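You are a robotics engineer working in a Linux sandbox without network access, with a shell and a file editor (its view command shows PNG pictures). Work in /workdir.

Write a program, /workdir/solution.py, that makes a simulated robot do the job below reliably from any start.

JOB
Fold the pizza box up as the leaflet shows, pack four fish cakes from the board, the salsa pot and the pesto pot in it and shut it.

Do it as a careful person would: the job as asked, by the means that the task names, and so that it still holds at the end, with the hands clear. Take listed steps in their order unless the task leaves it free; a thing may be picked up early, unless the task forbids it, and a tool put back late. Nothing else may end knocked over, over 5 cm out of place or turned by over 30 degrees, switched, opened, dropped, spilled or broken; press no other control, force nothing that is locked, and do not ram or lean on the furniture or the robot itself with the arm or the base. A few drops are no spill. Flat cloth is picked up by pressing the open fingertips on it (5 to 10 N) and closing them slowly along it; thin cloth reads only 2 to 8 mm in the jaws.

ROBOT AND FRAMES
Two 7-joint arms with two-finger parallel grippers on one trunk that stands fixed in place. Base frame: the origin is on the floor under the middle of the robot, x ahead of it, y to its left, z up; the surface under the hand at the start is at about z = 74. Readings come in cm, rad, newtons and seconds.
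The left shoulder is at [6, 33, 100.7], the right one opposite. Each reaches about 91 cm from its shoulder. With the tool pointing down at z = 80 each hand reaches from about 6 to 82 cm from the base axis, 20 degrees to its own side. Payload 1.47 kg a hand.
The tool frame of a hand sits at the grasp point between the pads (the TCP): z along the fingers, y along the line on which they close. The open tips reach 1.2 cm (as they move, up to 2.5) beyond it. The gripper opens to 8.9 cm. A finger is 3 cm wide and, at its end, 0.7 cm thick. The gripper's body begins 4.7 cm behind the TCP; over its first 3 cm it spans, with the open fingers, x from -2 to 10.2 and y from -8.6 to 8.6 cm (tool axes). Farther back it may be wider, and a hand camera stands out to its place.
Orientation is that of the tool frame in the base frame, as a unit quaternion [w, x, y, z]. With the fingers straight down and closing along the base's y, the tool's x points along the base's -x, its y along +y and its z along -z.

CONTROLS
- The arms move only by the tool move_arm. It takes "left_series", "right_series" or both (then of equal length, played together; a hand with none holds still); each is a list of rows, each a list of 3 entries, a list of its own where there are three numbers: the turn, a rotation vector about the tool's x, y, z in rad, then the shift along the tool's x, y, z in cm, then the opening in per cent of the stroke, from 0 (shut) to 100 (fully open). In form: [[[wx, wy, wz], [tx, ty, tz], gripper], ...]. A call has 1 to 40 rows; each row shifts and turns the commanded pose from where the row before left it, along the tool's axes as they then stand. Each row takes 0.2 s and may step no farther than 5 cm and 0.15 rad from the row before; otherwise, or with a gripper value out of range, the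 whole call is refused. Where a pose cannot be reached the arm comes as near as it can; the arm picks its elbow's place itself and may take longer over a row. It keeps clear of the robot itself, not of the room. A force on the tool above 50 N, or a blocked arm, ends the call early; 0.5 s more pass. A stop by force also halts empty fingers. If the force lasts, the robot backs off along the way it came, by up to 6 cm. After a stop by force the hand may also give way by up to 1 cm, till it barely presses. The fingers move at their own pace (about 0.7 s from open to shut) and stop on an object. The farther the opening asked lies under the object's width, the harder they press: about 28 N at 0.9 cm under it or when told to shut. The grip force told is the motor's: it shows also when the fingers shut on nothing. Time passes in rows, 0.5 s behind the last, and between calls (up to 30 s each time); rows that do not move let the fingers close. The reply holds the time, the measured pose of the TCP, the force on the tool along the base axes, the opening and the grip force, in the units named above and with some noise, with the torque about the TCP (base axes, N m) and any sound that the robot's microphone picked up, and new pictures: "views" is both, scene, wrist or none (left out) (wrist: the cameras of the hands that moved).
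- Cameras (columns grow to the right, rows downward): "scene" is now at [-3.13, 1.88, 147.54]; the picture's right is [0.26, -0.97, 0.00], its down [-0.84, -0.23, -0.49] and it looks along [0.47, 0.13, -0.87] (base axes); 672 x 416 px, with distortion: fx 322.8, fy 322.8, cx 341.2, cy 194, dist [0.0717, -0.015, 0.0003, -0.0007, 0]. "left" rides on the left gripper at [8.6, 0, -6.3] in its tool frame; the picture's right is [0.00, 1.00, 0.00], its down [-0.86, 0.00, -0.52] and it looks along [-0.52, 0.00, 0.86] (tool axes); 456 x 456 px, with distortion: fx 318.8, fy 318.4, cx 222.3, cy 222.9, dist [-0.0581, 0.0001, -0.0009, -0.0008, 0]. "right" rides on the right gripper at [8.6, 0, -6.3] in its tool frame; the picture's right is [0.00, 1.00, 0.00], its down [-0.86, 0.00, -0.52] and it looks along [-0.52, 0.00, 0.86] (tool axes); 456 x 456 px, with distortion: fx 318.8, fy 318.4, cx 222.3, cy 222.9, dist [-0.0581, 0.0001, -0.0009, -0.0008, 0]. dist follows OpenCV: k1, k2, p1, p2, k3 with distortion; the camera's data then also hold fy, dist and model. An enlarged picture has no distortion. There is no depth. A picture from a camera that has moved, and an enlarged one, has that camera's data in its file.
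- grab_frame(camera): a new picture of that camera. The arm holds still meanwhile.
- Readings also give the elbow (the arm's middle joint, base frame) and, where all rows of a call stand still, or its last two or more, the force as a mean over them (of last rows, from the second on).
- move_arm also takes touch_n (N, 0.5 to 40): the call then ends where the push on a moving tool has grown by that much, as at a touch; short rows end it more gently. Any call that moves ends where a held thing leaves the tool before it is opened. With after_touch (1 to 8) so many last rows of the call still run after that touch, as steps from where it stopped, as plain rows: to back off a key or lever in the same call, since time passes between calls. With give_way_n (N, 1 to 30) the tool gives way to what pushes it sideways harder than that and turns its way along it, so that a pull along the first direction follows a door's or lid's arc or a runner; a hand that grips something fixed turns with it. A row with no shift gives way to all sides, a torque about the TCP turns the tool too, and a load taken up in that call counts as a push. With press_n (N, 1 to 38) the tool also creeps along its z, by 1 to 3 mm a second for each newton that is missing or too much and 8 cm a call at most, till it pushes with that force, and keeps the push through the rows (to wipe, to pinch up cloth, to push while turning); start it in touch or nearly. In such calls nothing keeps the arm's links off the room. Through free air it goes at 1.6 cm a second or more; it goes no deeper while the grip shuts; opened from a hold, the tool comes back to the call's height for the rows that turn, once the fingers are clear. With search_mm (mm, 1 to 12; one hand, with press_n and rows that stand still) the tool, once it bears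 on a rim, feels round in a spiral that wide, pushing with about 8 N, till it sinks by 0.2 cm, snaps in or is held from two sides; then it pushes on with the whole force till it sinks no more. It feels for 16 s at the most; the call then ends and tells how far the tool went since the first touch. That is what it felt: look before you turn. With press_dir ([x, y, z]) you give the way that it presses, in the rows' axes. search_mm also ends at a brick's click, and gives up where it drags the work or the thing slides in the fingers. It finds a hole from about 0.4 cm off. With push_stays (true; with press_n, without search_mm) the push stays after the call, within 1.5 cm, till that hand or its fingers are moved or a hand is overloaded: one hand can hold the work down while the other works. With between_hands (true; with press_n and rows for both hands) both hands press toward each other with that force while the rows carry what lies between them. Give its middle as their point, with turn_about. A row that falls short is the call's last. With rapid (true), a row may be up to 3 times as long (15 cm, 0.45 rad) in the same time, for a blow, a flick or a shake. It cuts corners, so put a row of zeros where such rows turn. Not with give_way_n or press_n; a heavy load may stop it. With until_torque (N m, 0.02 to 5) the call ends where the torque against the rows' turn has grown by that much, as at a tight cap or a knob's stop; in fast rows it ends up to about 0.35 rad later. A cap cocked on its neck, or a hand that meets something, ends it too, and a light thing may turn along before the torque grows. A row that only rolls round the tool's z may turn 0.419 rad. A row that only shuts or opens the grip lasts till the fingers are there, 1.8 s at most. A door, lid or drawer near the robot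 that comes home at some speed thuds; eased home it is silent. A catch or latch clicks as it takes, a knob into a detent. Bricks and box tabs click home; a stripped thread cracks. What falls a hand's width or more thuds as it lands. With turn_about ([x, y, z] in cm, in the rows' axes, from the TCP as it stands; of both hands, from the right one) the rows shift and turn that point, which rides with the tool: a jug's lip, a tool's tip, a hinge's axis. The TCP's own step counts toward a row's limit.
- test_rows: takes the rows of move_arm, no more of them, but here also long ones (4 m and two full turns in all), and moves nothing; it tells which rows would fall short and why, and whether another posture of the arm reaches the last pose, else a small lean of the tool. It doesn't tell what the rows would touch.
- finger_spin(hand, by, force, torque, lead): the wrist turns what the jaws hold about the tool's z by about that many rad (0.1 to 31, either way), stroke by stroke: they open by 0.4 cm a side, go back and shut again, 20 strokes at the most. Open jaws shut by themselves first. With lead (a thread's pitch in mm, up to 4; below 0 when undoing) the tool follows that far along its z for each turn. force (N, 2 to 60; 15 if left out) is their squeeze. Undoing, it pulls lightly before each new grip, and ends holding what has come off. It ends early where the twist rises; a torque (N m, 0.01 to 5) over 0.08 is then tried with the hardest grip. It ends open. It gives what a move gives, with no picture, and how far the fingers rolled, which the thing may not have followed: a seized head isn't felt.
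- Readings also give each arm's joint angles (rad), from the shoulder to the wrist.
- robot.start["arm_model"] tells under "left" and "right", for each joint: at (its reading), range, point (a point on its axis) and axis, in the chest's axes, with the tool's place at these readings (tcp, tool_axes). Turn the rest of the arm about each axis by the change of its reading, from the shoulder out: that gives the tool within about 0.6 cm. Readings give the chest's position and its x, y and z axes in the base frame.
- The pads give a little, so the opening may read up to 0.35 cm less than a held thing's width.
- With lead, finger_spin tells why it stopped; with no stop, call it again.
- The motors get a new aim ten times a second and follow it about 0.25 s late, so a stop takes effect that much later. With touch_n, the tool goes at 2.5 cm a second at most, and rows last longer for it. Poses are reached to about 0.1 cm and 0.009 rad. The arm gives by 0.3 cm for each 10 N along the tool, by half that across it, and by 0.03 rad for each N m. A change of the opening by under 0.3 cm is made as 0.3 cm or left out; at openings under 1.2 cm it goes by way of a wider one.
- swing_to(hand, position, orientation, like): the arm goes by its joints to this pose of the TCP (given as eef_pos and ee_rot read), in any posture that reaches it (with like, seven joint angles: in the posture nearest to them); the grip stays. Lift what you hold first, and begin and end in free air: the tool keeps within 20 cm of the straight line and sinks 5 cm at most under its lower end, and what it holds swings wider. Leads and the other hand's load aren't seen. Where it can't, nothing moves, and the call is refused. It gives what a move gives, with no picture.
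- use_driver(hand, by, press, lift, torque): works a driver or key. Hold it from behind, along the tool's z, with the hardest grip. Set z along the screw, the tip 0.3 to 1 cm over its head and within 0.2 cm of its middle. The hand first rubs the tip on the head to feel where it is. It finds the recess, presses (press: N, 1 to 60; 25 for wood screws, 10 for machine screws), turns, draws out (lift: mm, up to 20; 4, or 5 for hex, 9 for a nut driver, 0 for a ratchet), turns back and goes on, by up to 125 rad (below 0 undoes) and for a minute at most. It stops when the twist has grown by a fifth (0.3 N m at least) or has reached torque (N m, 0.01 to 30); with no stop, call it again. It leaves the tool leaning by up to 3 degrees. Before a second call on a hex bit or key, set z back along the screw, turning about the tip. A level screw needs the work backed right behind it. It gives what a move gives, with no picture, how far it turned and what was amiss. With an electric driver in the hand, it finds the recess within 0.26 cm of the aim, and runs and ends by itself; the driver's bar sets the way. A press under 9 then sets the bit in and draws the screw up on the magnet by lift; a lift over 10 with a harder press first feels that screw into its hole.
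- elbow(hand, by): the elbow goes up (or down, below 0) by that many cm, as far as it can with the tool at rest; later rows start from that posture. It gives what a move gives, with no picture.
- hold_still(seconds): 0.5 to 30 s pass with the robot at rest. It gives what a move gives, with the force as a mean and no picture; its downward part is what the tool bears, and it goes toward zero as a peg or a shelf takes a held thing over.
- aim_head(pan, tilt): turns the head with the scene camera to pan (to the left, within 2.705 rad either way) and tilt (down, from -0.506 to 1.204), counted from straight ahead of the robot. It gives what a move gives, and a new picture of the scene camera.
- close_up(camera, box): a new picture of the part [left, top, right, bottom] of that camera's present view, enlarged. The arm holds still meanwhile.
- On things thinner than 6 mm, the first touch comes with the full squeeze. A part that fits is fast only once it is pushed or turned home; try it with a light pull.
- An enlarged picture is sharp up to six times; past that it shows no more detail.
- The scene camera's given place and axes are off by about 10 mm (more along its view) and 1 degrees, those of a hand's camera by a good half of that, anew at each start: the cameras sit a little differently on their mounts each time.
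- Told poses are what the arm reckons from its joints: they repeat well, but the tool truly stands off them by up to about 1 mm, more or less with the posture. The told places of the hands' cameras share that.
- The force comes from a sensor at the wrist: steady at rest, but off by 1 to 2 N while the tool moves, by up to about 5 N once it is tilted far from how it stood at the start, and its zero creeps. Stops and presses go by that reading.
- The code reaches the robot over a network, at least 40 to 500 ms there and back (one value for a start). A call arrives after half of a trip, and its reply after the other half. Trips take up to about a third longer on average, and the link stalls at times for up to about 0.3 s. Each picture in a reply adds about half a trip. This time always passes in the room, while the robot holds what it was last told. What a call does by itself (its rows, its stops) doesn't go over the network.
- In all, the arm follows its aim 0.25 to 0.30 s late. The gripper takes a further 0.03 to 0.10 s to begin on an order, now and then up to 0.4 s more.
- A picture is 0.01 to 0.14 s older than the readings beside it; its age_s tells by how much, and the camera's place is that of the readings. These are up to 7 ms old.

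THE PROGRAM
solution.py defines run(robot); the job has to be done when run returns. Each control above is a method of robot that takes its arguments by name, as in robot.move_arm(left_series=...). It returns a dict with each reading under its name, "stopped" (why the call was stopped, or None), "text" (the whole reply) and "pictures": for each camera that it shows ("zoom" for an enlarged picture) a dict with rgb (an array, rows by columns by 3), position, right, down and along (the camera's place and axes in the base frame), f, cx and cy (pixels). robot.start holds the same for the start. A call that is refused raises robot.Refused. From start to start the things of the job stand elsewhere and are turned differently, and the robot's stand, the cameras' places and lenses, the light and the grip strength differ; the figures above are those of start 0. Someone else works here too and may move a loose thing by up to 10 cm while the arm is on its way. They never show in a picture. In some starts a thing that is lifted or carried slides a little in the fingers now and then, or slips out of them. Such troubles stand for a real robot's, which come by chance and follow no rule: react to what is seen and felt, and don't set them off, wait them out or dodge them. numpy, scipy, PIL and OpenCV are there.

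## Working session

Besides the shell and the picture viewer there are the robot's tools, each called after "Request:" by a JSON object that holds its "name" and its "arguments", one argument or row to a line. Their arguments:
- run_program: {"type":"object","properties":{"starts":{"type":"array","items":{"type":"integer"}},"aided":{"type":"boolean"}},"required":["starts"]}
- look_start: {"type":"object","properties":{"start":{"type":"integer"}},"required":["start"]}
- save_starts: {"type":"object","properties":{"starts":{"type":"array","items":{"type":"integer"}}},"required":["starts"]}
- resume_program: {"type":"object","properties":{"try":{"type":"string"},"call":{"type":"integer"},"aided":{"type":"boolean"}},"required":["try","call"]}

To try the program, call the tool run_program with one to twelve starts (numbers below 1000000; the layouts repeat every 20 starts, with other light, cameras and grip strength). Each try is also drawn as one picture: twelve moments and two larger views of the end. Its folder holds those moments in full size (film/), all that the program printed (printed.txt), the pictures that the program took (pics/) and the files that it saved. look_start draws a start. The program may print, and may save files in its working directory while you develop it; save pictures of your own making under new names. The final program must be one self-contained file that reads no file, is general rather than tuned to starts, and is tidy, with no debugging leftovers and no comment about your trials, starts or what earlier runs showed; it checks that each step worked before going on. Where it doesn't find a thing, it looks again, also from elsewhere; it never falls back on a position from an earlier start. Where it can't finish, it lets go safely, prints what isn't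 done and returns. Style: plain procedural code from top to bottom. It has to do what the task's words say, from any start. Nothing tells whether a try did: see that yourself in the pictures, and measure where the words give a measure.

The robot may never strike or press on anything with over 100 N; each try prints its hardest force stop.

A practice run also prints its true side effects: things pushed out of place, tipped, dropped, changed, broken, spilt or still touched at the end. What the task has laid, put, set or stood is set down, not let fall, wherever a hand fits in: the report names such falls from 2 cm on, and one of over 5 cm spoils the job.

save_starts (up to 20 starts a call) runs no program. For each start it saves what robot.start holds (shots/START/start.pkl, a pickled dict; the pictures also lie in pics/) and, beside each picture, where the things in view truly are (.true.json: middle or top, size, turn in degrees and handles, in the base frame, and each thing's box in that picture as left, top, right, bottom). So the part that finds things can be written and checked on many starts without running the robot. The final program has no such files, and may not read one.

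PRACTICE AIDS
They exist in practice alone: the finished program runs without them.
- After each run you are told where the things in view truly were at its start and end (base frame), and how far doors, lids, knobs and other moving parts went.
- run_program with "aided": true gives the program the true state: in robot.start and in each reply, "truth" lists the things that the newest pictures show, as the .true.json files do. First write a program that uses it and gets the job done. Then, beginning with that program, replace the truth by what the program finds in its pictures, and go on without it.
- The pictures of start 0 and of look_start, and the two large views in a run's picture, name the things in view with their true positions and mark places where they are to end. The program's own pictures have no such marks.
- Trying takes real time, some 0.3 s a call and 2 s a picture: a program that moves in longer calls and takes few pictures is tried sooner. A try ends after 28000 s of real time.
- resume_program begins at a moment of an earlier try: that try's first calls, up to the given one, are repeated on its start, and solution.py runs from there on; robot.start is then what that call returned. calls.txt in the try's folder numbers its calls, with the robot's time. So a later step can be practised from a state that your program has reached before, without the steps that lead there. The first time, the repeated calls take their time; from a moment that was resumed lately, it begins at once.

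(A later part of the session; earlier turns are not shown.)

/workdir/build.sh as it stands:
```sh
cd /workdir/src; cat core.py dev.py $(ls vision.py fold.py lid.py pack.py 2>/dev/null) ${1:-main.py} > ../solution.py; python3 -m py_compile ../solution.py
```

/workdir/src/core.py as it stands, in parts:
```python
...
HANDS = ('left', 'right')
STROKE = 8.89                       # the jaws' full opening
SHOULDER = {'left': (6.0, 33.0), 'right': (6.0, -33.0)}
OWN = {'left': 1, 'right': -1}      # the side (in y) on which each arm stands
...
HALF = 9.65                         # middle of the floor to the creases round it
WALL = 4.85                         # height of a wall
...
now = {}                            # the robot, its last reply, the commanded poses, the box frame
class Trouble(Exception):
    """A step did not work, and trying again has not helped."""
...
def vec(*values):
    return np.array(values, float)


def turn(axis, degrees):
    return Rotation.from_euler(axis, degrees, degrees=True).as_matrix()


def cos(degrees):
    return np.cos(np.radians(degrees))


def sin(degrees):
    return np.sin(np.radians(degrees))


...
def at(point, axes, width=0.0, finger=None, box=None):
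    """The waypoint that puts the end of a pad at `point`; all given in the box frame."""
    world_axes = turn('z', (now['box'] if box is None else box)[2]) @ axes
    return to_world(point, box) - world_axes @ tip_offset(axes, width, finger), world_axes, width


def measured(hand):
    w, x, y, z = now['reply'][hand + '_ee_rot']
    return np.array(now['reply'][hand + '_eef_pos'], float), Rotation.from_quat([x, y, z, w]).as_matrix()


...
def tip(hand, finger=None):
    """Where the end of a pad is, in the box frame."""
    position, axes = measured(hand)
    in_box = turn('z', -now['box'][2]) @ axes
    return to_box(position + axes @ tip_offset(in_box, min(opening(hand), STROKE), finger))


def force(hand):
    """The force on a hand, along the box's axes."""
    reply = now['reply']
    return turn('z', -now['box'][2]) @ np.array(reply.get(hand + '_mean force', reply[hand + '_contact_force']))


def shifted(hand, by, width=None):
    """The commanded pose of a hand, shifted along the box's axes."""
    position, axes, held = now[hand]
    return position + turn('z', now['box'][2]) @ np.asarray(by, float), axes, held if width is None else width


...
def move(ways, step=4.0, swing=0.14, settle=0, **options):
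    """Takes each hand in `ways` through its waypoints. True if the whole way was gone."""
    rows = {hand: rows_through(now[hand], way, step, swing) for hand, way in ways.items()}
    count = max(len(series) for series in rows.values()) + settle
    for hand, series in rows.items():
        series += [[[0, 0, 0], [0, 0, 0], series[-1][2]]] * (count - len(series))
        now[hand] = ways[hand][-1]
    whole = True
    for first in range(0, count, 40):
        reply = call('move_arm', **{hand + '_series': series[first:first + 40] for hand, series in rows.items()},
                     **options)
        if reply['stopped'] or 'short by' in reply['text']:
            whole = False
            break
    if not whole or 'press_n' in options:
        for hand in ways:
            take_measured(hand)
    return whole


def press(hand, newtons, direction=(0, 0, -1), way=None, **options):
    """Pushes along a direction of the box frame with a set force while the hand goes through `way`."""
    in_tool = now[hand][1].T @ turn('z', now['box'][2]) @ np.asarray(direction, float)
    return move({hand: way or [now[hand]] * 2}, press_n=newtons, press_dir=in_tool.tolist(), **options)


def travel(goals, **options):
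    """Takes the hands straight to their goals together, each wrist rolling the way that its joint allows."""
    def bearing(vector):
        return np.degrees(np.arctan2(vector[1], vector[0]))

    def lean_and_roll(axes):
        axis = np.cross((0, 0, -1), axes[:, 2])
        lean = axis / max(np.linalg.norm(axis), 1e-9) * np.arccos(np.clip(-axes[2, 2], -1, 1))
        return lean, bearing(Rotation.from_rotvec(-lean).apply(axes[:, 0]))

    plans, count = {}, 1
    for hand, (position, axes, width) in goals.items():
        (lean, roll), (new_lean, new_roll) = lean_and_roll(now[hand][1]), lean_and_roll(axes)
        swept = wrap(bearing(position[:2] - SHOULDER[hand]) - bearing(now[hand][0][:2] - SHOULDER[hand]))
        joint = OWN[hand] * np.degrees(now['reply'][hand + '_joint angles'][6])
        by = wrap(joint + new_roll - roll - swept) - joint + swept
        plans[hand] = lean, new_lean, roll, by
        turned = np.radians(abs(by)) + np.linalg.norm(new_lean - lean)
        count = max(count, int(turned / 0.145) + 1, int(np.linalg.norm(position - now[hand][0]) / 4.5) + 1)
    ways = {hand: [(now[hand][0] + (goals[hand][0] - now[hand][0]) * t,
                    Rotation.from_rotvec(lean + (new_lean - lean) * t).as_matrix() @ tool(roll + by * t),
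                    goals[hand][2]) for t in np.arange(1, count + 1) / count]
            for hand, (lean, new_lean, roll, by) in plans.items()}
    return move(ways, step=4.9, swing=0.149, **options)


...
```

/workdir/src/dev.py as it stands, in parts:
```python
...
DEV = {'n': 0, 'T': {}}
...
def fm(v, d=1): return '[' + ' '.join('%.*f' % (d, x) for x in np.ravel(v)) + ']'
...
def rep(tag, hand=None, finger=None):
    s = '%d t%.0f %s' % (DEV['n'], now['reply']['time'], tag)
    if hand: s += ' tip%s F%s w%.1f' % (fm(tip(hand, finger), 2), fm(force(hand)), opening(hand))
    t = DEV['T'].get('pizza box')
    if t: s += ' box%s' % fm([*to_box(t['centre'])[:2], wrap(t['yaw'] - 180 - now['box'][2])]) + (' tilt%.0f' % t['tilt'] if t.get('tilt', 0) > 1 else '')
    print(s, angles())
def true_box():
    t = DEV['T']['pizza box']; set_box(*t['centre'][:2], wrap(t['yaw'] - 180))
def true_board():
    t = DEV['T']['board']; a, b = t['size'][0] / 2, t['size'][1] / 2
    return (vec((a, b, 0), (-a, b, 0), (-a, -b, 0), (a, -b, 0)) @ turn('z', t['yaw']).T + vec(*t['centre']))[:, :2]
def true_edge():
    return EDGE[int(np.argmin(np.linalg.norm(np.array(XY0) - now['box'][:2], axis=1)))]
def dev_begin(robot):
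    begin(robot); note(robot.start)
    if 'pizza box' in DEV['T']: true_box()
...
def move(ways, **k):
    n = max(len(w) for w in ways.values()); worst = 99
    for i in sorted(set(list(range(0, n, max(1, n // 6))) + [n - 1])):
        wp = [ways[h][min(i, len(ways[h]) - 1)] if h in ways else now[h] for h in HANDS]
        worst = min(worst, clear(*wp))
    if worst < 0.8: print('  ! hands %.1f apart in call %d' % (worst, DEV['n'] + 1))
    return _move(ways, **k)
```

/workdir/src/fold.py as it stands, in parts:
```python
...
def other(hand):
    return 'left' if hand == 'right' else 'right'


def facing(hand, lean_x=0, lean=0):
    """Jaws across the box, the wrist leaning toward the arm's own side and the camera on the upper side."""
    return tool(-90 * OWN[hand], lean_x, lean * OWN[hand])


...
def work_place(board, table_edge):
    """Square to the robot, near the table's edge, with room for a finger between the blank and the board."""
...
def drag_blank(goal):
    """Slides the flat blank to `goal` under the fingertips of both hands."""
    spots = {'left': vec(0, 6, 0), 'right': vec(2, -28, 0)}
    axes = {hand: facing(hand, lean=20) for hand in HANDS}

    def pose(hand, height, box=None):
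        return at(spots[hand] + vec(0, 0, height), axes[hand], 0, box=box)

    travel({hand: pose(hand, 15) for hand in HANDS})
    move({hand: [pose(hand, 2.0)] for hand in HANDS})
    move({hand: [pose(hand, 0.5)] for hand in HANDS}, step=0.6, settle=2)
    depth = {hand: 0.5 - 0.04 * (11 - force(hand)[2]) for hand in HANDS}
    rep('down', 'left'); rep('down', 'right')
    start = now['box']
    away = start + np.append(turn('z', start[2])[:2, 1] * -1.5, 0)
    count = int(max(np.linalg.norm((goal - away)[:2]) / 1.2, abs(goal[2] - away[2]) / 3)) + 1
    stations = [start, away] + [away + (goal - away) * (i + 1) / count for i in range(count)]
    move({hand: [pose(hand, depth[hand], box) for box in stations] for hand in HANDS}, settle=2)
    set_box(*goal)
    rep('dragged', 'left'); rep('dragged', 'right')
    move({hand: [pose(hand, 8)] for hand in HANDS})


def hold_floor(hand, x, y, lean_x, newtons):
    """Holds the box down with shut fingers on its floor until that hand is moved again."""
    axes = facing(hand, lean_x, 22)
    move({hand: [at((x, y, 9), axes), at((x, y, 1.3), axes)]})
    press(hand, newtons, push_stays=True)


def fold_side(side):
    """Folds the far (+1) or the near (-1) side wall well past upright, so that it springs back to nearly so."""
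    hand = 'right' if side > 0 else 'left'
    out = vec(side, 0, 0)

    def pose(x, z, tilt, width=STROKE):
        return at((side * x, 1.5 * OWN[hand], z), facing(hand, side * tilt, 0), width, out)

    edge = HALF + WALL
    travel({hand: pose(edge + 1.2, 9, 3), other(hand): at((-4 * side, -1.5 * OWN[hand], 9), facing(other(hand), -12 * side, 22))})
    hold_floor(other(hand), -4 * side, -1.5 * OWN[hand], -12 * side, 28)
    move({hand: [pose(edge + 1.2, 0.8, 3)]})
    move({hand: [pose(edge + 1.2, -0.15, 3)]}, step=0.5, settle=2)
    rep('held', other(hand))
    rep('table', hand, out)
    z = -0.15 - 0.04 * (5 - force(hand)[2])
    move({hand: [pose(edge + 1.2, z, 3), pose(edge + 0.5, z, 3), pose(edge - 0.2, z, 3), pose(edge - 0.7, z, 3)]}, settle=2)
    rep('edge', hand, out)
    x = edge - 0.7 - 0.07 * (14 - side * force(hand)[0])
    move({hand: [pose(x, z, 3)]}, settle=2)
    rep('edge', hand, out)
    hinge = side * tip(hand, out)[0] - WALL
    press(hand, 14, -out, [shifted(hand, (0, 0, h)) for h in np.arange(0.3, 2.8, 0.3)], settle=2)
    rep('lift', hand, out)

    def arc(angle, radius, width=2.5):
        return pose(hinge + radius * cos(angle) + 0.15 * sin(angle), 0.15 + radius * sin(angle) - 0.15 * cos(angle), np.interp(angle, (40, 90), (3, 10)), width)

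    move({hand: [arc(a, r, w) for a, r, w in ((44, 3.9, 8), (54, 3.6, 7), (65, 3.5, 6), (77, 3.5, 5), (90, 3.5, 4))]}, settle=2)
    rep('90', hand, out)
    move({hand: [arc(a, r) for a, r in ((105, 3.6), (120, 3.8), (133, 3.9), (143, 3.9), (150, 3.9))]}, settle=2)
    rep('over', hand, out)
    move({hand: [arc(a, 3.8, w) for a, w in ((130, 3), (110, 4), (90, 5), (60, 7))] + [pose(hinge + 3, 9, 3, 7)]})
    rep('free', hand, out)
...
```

Request:
{"name": "run_program", "arguments": {
  "starts": [0,14,4],
  "aided": true
}}

```text
start 0: the program ran to its end; ended at 57 s after 29 calls; force stops 0; side effects: none; picture: runs/020_start0/film.png
truly, at the start (base frame, cm): pizza box middle [36.3, -8.8, 74.1], turned -178.0 degrees; fish cake middle [44.7, 29.6, 76.2], turned 169.0 degrees; pizza box inside top [36.3, -9.0, 74.3], turned -178.0 degrees; fish cake middle [34.0, 35.1, 76.2], turned 19.0 degrees; fish cake middle [36.8, 26.9, 76.2], turned 119.0 degrees; fish cake middle [41.9, 37.8, 76.2], turned 69.0 degrees; salsa pot middle [39.7, 18.4, 76.5], turned -161.0 degrees; pesto pot middle [47.6, 21.1, 76.5], turned -141.0 degrees; pizza box left front ear middle [47.8, 3.9, 74.1], turned to -0.0 degrees (shut 90.0, open 0.0); pizza box left side middle [48.3, -8.4, 74.1], turned to 0.0 degrees (shut 90.0, open 0.0); pizza box front wall middle [35.8, 3.2, 74.1], turned to -0.0 degrees (shut 90.0, open 0.0); pizza box wall top middle [35.7, 6.0, 74.1], turned to -0.0 degrees (shut 90.0, open 0.0); pizza box inner wall middle [35.6, 8.7, 74.1], turned to 0.0 degrees (shut 90.0, open 0.0); pizza box left back ear middle [48.8, -20.4, 74.1], turned to 0.0 degrees (shut 90.0, open 0.0); pizza box back wall middle [36.8, -20.9, 74.1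], turned to -0.0 degrees (shut 90.0, open 0.0); board middle [40.8, 28.1, 74.6], turned -161.0 degrees
truly, at the end (base frame, cm): pizza box middle [38.2, -14.2, 74.2], turned 179.0 degrees; fish cake middle [44.7, 29.6, 76.2], turned 169.0 degrees; pizza box inside top [38.2, -14.4, 74.3], turned 179.0 degrees; fish cake middle [34.0, 35.1, 76.2], turned 19.0 degrees; fish cake middle [36.8, 26.9, 76.2], turned 119.0 degrees; fish cake middle [41.9, 37.8, 76.2], turned 69.0 degrees; salsa pot middle [39.7, 18.4, 76.5], turned -161.0 degrees; pesto pot middle [47.6, 21.1, 76.5], turned -141.0 degrees; pizza box right side middle [26.1, -13.9, 74.2], turned to 1.3 degrees (shut 90.0, open 0.0); pizza box left side middle [50.2, -14.6, 74.4], turned to 5.7 degrees (shut 90.0, open 0.0); pizza box back wall middle [37.9, -26.3, 74.1], turned to -0.0 degrees (shut 90.0, open 0.0); pizza box right front ear middle [26.4, -1.7, 74.2], turned to 0.0 degrees (shut 90.0, open 0.0); pizza box left back ear middle [49.9, -26.6, 74.4], turned to 0.0 degrees (shut 90.0, open 0.0); pizza box right back ear middle [25.8, -26.0, 74.2], turned to 0.0 degrees (shut 90.0, open 0.0); pizza box front wall middle [38.5, -2.2, 74.2], turned to 0.0 degrees (shut 90.0, open 0.0); pizza box left front ear middle [50.5, -2.3, 74.4], turned to 0.0 degrees (shut 90.0, open 0.0)
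truly, parts that move: pizza box left front ear turns from 90 (shut) to 0 (open) degrees: -0 at the start, -0 to -0 on the way, 0 at the end; pizza box left side turns from 90 (shut) to 0 (open) degrees: 0 at the start, 0 to 5.7 on the way, 5.7 at the end; pizza box front wall turns from 90 (shut) to 0 (open) degrees: -0 at the start, -0 to -0 on the way, 0 at the end; pizza box wall top turns from 90 (shut) to 0 (open) degrees: -0 at the start, -0 to -0 on the way, 0 at the end; pizza box inner wall turns from 90 (shut) to 0 (open) degrees: 0 at the start, 0 to 0 on the way, 0 at the end; pizza box left back ear turns from 90 (shut) to 0 (open) degrees: 0 at the start, 0 to 0 on the way, 0 at the end; pizza box back wall turns from 90 (shut) to 0 (open) degrees: -0 at the start, -0 to -0 on the way, -0 at the end; pizza box lid turns from 90 (shut) to 0 (open) degrees: 0 at the start, 0 to 0 on the way, 0 at the end
from [36.3 -8.8 2.0] to [37.0 -14.5 0.0]
3 t11 down tip[0.03 5.98 0.78] F[-0.1 0.8 5.0] w0.0 box[0.0 0.0 0.0] 
3 t11 down tip[1.94 -28.05 0.76] F[-2.0 0.5 5.5] w0.0 box[0.0 0.0 0.0] 
4 t13 dragged tip[0.12 6.08 0.80] F[-0.9 5.2 10.9] w0.0 box[0.2 0.5 0.0] 
4 t13 dragged tip[2.11 -28.02 0.74] F[0.8 1.8 9.1] w0.0 box[0.2 0.5 0.0] 
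10 t23 held tip[-3.90 1.28 0.82] F[-5.0 9.2 27.8] w0.0 box[0.2 -0.3 0.0] 
10 t23 table tip[15.63 -1.55 0.01] F[-0.1 0.2 1.8] w8.9 box[0.2 -0.3 0.0] 
11 t25 edge tip[14.53 -1.72 0.15] F[12.9 -2.1 -0.5] w8.9 box[0.2 -0.3 0.0] 
12 t26 edge tip[14.53 -1.73 0.15] F[13.1 -2.4 -0.4] w8.9 box[0.1 -0.3 0.0] 
13 t29 lift tip[12.41 -1.55 2.53] F[0.2 -0.0 0.1] w8.9 box[0.1 -0.4 0.0] ls=6
14 t31 90 tip[9.78 -1.41 3.65] F[-0.1 -0.3 0.2] w4.0 box[0.1 -0.4 0.0] ls=6
15 t33 over tip[6.37 -1.46 2.17] F[0.4 -0.3 0.0] w2.5 box[0.1 -0.4 0.0] ls=6
16 t35 free tip[12.57 -1.50 8.99] F[-0.1 -0.5 -0.2] w7.0 box[0.1 -0.4 0.0] ls=6
22 t43 held tip[3.99 -1.49 0.78] F[-8.8 -3.4 26.6] w0.0 box[0.1 0.0 0.0] ls=6
22 t43 table tip[-15.90 1.51 -0.06] F[-6.5 14.2 35.0] w9.0 box[0.1 0.0 0.0] ls=6
23 t45 edge tip[-14.36 1.30 0.04] F[-7.0 0.7 11.5] w8.9 box[0.1 0.0 0.0] ls=6
24 t46 edge tip[-14.13 1.32 0.05] F[-10.4 0.6 12.2] w8.9 box[0.3 0.0 0.0] ls=6
25 t49 lift tip[-11.75 1.60 2.17] F[-0.3 -0.0 -0.1] w8.9 box[1.1 0.1 -2.0] ls=6
26 t51 90 tip[-9.43 1.47 3.68] F[-0.1 0.0 -0.1] w4.0 box[1.1 0.1 -2.0] ls=6
27 t53 over tip[-5.89 1.48 2.31] F[-0.3 -0.2 -0.1] w2.5 box[1.1 0.1 -2.0] ls=6
28 t55 free tip[-12.27 1.54 9.06] F[-0.2 -0.3 -0.3] w7.0 box[1.1 0.1 -2.0] ls=6

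start 14: the program ran to its end; ended at 64 s after 29 calls; force stops 0; side effects: none; picture: runs/020_start14/film.png
truly, at the start (base frame, cm): pizza box middle [47.9, -25.5, 74.1], turned 153.0 degrees; fish cake middle [51.5, 6.7, 76.2], turned -153.0 degrees; pizza box inside top [47.9, -25.7, 74.3], turned 153.0 degrees; fish cake middle [49.0, 14.7, 76.2], turned -103.0 degrees; fish cake middle [43.2, 4.2, 76.2], turned 107.0 degrees; fish cake middle [40.8, 12.2, 76.2], turned 157.0 degrees; salsa pot middle [60.1, 9.3, 76.5], turned -73.0 degrees; pesto pot middle [57.6, 17.3, 76.5], turned -53.0 degrees; board middle [50.4, 10.7, 74.6], turned -73.0 degrees; pizza box right side middle [37.2, -20.1, 74.1], turned to 0.0 degrees (shut 90.0, open 0.0); pizza box right front ear middle [42.7, -9.2, 74.1], turned to -0.0 degrees (shut 90.0, open 0.0); pizza box front wall middle [53.4, -14.7, 74.1], turned to -0.0 degrees (shut 90.0, open 0.0); pizza box wall top middle [54.6, -12.3, 74.1], turned to -0.0 degrees (shut 90.0, open 0.0); pizza box inner wall middle [55.8, -9.9, 74.1], turned to 0.0 degrees (shut 90.0, open 0.0); pizza box right back ear middle [31.8, -30.9, 74.1], turned to 0.0 degrees (shut 90.0, open 0.0); pizza box back wall middle [42.5, -36.3, 74.1], turned to -0.0 degrees (shut 90.0, open 0.0)
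truly, at the end (base frame, cm): pizza box middle [48.7, -27.7, 74.2], turned 171.0 degrees; fish cake middle [51.5, 6.7, 76.2], turned -153.0 degrees; pizza box inside top [48.7, -27.9, 74.3], turned 171.0 degrees; fish cake middle [49.0, 14.7, 76.2], turned -103.0 degrees; fish cake middle [43.2, 4.2, 76.2], turned 107.0 degrees; fish cake middle [40.8, 12.2, 76.2], turned 157.0 degrees; salsa pot middle [60.1, 9.3, 76.5], turned -73.0 degrees; pesto pot middle [57.6, 17.3, 76.5], turned -53.0 degrees; pizza box right side middle [36.8, -25.8, 74.2], turned to 0.0 degrees (shut 90.0, open 0.0); pizza box left side middle [60.6, -29.6, 74.3], turned to 3.0 degrees (shut 90.0, open 0.0); pizza box back wall middle [46.8, -39.6, 74.1], turned to -0.0 degrees (shut 90.0, open 0.0); pizza box right front ear middle [38.7, -13.7, 74.2], turned to 0.0 degrees (shut 90.0, open 0.0); pizza box left back ear middle [58.7, -41.5, 74.3], turned to 0.0 degrees (shut 90.0, open 0.0); pizza box right back ear middle [34.9, -37.7, 74.2], turned to 0.0 degrees (shut 90.0, open 0.0); pizza box front wall middle [50.6, -15.8, 74.2], turned to 0.1 degrees (shut 90.0, open 0.0); pizza box wall top middle [51.0, -13.1, 74.2], turned to 0.0 degrees (shut 90.0, open 0.0)
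truly, parts that move: pizza box right side turns from 90 (shut) to 0 (open) degrees: 0 at the start, 0 to 12.2 on the way, 0 at the end; pizza box right front ear turns from 90 (shut) to 0 (open) degrees: -0 at the start, -0 to -0 on the way, 0 at the end; pizza box front wall turns from 90 (shut) to 0 (open) degrees: -0 at the start, -0 to 0.1 on the way, 0.1 at the end; pizza box wall top turns from 90 (shut) to 0 (open) degrees: -0 at the start, -0 to -0 on the way, 0 at the end; pizza box inner wall turns from 90 (shut) to 0 (open) degrees: 0 at the start, 0 to 0 on the way, 0 at the end; pizza box right back ear turns from 90 (shut) to 0 (open) degrees: 0 at the start, 0 to 0 on the way, 0 at the end; pizza box back wall turns from 90 (shut) to 0 (open) degrees: -0 at the start, -0 to -0 on the way, -0 at the end; pizza box lid turns from 90 (shut) to 0 (open) degrees: 0 at the start, 0 to 0 on the way, 0 at the end
from [47.9 -25.5 -27.0] to [47.0 -27.5 0.0]
3 t9 down tip[-0.02 6.00 0.77] F[-1.1 0.2 3.3] w0.0 box[0.0 0.0 0.0] 
3 t9 down tip[1.97 -28.04 0.77] F[-1.9 0.4 8.2] w0.0 box[0.0 0.0 0.0] 
4 t13 dragged tip[0.35 6.04 0.80] F[2.6 1.2 7.2] w0.0 box[0.6 0.2 -7.0] 
4 t13 dragged tip[1.87 -28.20 0.76] F[-4.6 -1.3 10.0] w0.0 box[0.6 0.2 -7.0] 
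10 t24 held tip[-3.73 1.17 0.81] F[-7.6 6.2 26.5] w0.0 box[0.4 -0.2 0.0] 
10 t24 table tip[15.71 -1.65 0.04] F[0.3 -0.2 2.1] w8.9 box[0.4 -0.2 0.0] 
11 t26 edge tip[14.55 -1.86 0.15] F[14.3 -1.7 -0.0] w8.9 box[0.2 -0.4 0.0] 
12 t28 edge tip[14.54 -1.88 0.15] F[14.5 -1.8 0.2] w8.9 box[0.2 -0.4 0.0] 
13 t31 lift tip[11.88 -1.53 2.51] F[-0.3 0.3 -0.1] w8.9 box[0.1 -0.4 0.0] ls=3
14 t33 90 tip[9.78 -1.55 3.61] F[0.0 0.2 -0.3] w4.0 box[0.2 -0.4 0.0] ls=3
15 t35 over tip[6.34 -1.59 2.20] F[-0.1 0.0 -0.2] w2.5 box[0.3 -0.5 0.0] ls=3
16 t38 free tip[12.63 -1.49 8.83] F[-0.4 0.1 0.1] w7.0 box[0.3 -0.5 0.0] ls=3
22 t48 held tip[4.03 -1.58 0.79] F[-9.1 -3.4 27.8] w0.0 box[0.1 0.0 0.0] ls=3
22 t48 table tip[-15.71 1.43 -0.01] F[-9.9 12.9 34.6] w9.0 box[0.1 0.0 0.0] ls=3
23 t50 edge tip[-14.45 1.17 0.03] F[-9.5 1.9 16.6] w8.9 box[0.1 0.0 0.0] ls=3
24 t52 edge tip[-14.27 1.16 0.02] F[-11.5 2.8 18.3] w8.9 box[0.1 0.0 0.0] ls=3
25 t55 lift tip[-13.20 1.52 1.09] F[-11.0 1.0 -2.0] w8.9 box[1.0 0.0 -2.0] ls=3 rs=12
26 t58 90 tip[-8.60 1.60 4.11] F[0.2 -0.3 0.1] w4.0 box[1.2 0.0 -2.0] ls=3
27 t60 over tip[-5.11 1.64 2.74] F[-0.0 -0.1 0.2] w2.5 box[1.2 0.0 -2.0] ls=3
28 t62 free tip[-11.48 1.64 9.43] F[-0.3 0.2 -0.5] w7.0 box[1.2 0.0 -2.0] ls=3

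start 4: the program crashed; ended at 0 s after 0 calls; force stops 0; side effects: none; picture: runs/020_start4/film.png
truly, at the start (base frame, cm): pizza box middle [50.4, -31.0, 74.1], turned -177.0 degrees; fish cake middle [55.0, 1.9, 76.2], turned -167.0 degrees; pizza box inside top [50.4, -31.2, 74.3], turned -177.0 degrees; fish cake middle [61.7, -3.2, 76.2], turned 143.0 degrees; fish cake middle [60.2, 8.7, 76.2], turned -67.0 degrees; fish cake middle [66.9, 3.6, 76.2], turned -117.0 degrees; salsa pot middle [72.4, 10.8, 76.5], turned -37.0 degrees; pesto pot middle [65.7, 15.8, 76.5], turned -17.0 degrees; pizza box back wall middle [51.0, -43.1, 74.1], turned to -0.0 degrees (shut 90.0, open 0.0); pizza box right side middle [38.3, -31.7, 74.1], turned to 0.0 degrees (shut 90.0, open 0.0); pizza box left side middle [62.4, -30.3, 74.1], turned to 0.0 degrees (shut 90.0, open 0.0); pizza box front wall middle [49.7, -18.9, 74.1], turned to -0.0 degrees (shut 90.0, open 0.0); pizza box right back ear middle [39.0, -43.7, 74.1], turned to 0.0 degrees (shut 90.0, open 0.0); pizza box wall top middle [49.6, -16.2, 74.1], turned to -0.0 degrees (shut 90.0, open 0.0); pizza box left back ear middle [63.1, -42.4, 74.1], turned to 0.0 degrees (shut 90.0, open 0.0); pizza box right front ear middle [37.7, -19.4, 74.1], turned to -0.0 degrees (shut 90.0, open 0.0)
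truly, at the end (base frame, cm): pizza box middle [50.4, -31.0, 74.1], turned -177.0 degrees; fish cake middle [55.0, 1.9, 76.2], turned -167.0 degrees; pizza box inside top [50.4, -31.2, 74.3], turned -177.0 degrees; fish cake middle [61.7, -3.2, 76.2], turned 143.0 degrees; fish cake middle [60.2, 8.7, 76.2], turned -67.0 degrees; fish cake middle [66.9, 3.6, 76.2], turned -117.0 degrees; salsa pot middle [72.4, 10.8, 76.5], turned -37.0 degrees; pesto pot middle [65.7, 15.8, 76.5], turned -17.0 degrees; pizza box back wall middle [51.0, -43.1, 74.1], turned to -0.0 degrees (shut 90.0, open 0.0); pizza box right side middle [38.3, -31.7, 74.1], turned to 0.0 degrees (shut 90.0, open 0.0); pizza box left side middle [62.4, -30.3, 74.1], turned to 0.0 degrees (shut 90.0, open 0.0); pizza box front wall middle [49.7, -18.9, 74.1], turned to -0.0 degrees (shut 90.0, open 0.0); pizza box right back ear middle [39.0, -43.7, 74.1], turned to 0.0 degrees (shut 90.0, open 0.0); pizza box wall top middle [49.6, -16.2, 74.1], turned to -0.0 degrees (shut 90.0, open 0.0); pizza box left back ear middle [63.1, -42.4, 74.1], turned to 0.0 degrees (shut 90.0, open 0.0); pizza box right front ear middle [37.7, -19.4, 74.1], turned to -0.0 degrees (shut 90.0, open 0.0)
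truly, parts that move: pizza box back wall turns from 90 (shut) to 0 (open) degrees: -0 at the start, -0 to -0 on the way, -0 at the end; pizza box right side turns from 90 (shut) to 0 (open) degrees: 0 at the start, 0 to 0 on the way, 0 at the end; pizza box left side turns from 90 (shut) to 0 (open) degrees: 0 at the start, 0 to 0 on the way, 0 at the end; pizza box front wall turns from 90 (shut) to 0 (open) degrees: -0 at the start, -0 to -0 on the way, -0 at the end; pizza box right back ear turns from 90 (shut) to 0 (open) degrees: 0 at the start, 0 to 0 on the way, 0 at the end; pizza box wall top turns from 90 (shut) to 0 (open) degrees: -0 at the start, -0 to -0 on the way, -0 at the end; pizza box left back ear turns from 90 (shut) to 0 (open) degrees: 0 at the start, 0 to 0 on the way, 0 at the end; pizza box right front ear turns from 90 (shut) to 0 (open) degrees: -0 at the start, -0 to -0 on the way, -0 at the end
Traceback (most recent call last):
  File "solution.py", line 360, in run
    goal = work_place(true_board(), true_edge())
                      ~~~~~~~~~~^^
  File "solution.py", line 224, in true_board
    t = DEV['T']['board']; a, b = t['size'][0] / 2, t['size'][1] / 2
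        ~~~~~~~~^^^^^^^^^
KeyError: 'board'
```

```bash
cd /workdir/src
python3 - <<'EOF'
s=open('core.py').read()
a=s.index('def press('); b=s.index('def travel')
s=s[:a]+'''def bear(wanted, within=2.5, tries=4):
    """Shifts hands that touch something until the force on each is as wanted (None: any, along that axis)."""
    for _ in range(tries):
        excess = {hand: np.nan_to_num(force(hand) - np.array(newtons, float)) for hand, newtons in wanted.items()}
        if all(np.linalg.norm(newtons) < within for newtons in excess.values()):
            return True
        move({hand: [shifted(hand, newtons * GIVE)] for hand, newtons in excess.items()}, step=0.5, settle=2)
    return False


'''+s[b:]
s=s.replace("    if not whole or 'press_n' in options:\n        for hand in ways:","    if not whole:\n        for hand in ways:")
s=s.replace("OWN = {","GIVE = np.array([0.05, 0.05, 0.035])   # cm by which an arm yields to each newton\nOWN = {")
open('core.py','w').write(s)
s=open('fold.py').read()
s=s.replace("""    depth = {hand: 0.5 - 0.04 * (11 - force(hand)[2]) for hand in HANDS}
""","""    bear({hand: (None, None, 15) for hand in HANDS})
    depth = {hand: 0.5 + now[hand][0][2] - pose(hand, 0.5)[0][2] for hand in HANDS}
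""")
s=s.replace("    rep('down', 'left'); rep('down', 'right')\n","")
a=s.index('def hold_floor')
s=s[:a]+'''def hold_floor(hand, x, y, lean_x, newtons):
    """Holds the box down with shut fingers on its floor until that hand is moved again."""
    axes = facing(hand, lean_x, 22)
    move({hand: [at((x, y, 9), axes), at((x, y, 1.3), axes)]})
    toward = turn('z', -now['box'][2])[:2, :2] @ (SHOULDER[hand] - now[hand][0][:2])
    move({hand: [shifted(hand, (0, 0, -0.45)), shifted(hand, (*(toward / np.linalg.norm(toward) * 0.012 * newtons), -0.45 - 0.035 * newtons))]}, step=0.5, settle=2)
    bear({hand: (0, 0, newtons)}, within=4)


def fold_side(side):
    """Folds the far (+1) or the near (-1) side wall well past upright, so that it springs back to nearly so."""
    hand = 'right' if side > 0 else 'left'
    out = vec(side, 0, 0)

    def pose(x, z, tilt, width=STROKE):
        return at((side * x, 1.5 * OWN[hand], z), facing(hand, side * tilt, 0), width, out)

    def arc(angle, radius, width, inward=0.0):
        return pose(hinge + radius * cos(angle) + 0.15 * sin(angle) - inward, radius * sin(angle), np.interp(angle, (6, 35), (3, 12)), width)

    hinge = HALF
    travel({hand: pose(hinge + WALL + 1.2, 9, 3), other(hand): at((-4 * side, -1.5 * OWN[hand], 9), facing(other(hand), -12 * side, 22))})
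    hold_floor(other(hand), -4 * side, -1.5 * OWN[hand], -12 * side, 28)
    rep('held', other(hand))
    for attempt in range(5):
        edge = hinge + WALL
        move({hand: [pose(edge + 1.0, 4, 3), pose(edge + 1.0, 0.6, 3), pose(edge + 1.0, 0.2, 3), pose(edge + 1.0, -0.2, 3), pose(edge + 0.4, -0.25, 3), pose(edge - 0.1, -0.3, 3), pose(edge - 0.6, -0.35, 3)]}, settle=2)
        rep('seat', hand, out)
        bear({hand: (14 * side, None, 5)})
        rep('edge', hand, out)
        hinge = side * tip(hand, out)[0] - WALL
        push = side * (turn('z', -now['box'][2]) @ (measured(hand)[0] - now[hand][0]))[0]
        way = [arc(a, WALL, STROKE, push) for a in (2, 6, 10, 14, 18, 23, 28, 34)]
        way += [arc(a, r, w, push * k) for a, r, w, k in ((41, 4.6, 8, 0.9), (49, 4.3, 7, 0.7), (58, 4.0, 6, 0.6), (68, 3.7, 5, 0.5), (79, 3.5, 4, 0.4), (90, 3.5, 3, 0.3))]
        move({hand: way}, settle=2)
        rep('90', hand, out)
        if side * force(hand)[0] > 2:
            break
        move({hand: [pose(hinge + WALL + 1, 4.5, 3)]})
    else:
        raise Trouble('a side wall would not come up')
    move({hand: [arc(a, r, 2.5, 0.25) for a, r in ((105, 3.6), (120, 3.8), (133, 3.9), (143, 3.9), (150, 3.9))]}, settle=2)
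    rep('over', hand, out)
    move({hand: [arc(a, 3.8, w) for a, w in ((130, 3), (110, 4), (90, 5), (60, 7))] + [pose(hinge + 3, 9, 3, 7)]})
    rep('free', hand, out)

'''
open('fold.py','w').write(s)
s=open('dev.py').read()
s=s.replace("    t = DEV['T']['board'];","    t = DEV['T'].get('board') or dict(size=[17, 27], yaw=-127, centre=[63.6, 6.3, 74.6]);")
open('dev.py','w').write(s)
EOF
cat > main.py <<'EOF'
def run(robot):
    dev_begin(robot)
    goal = work_place(true_board(), true_edge())
    print('from', fm(now['box']), 'to', fm(goal))
    drag_blank(goal)
    true_box()
    fold_side(1)
    move({'left': [shifted('left', (0, 0, 10))]})
    true_box()
    fold_side(-1)
EOF
sh ../build.sh
```

```text
(no output)
```

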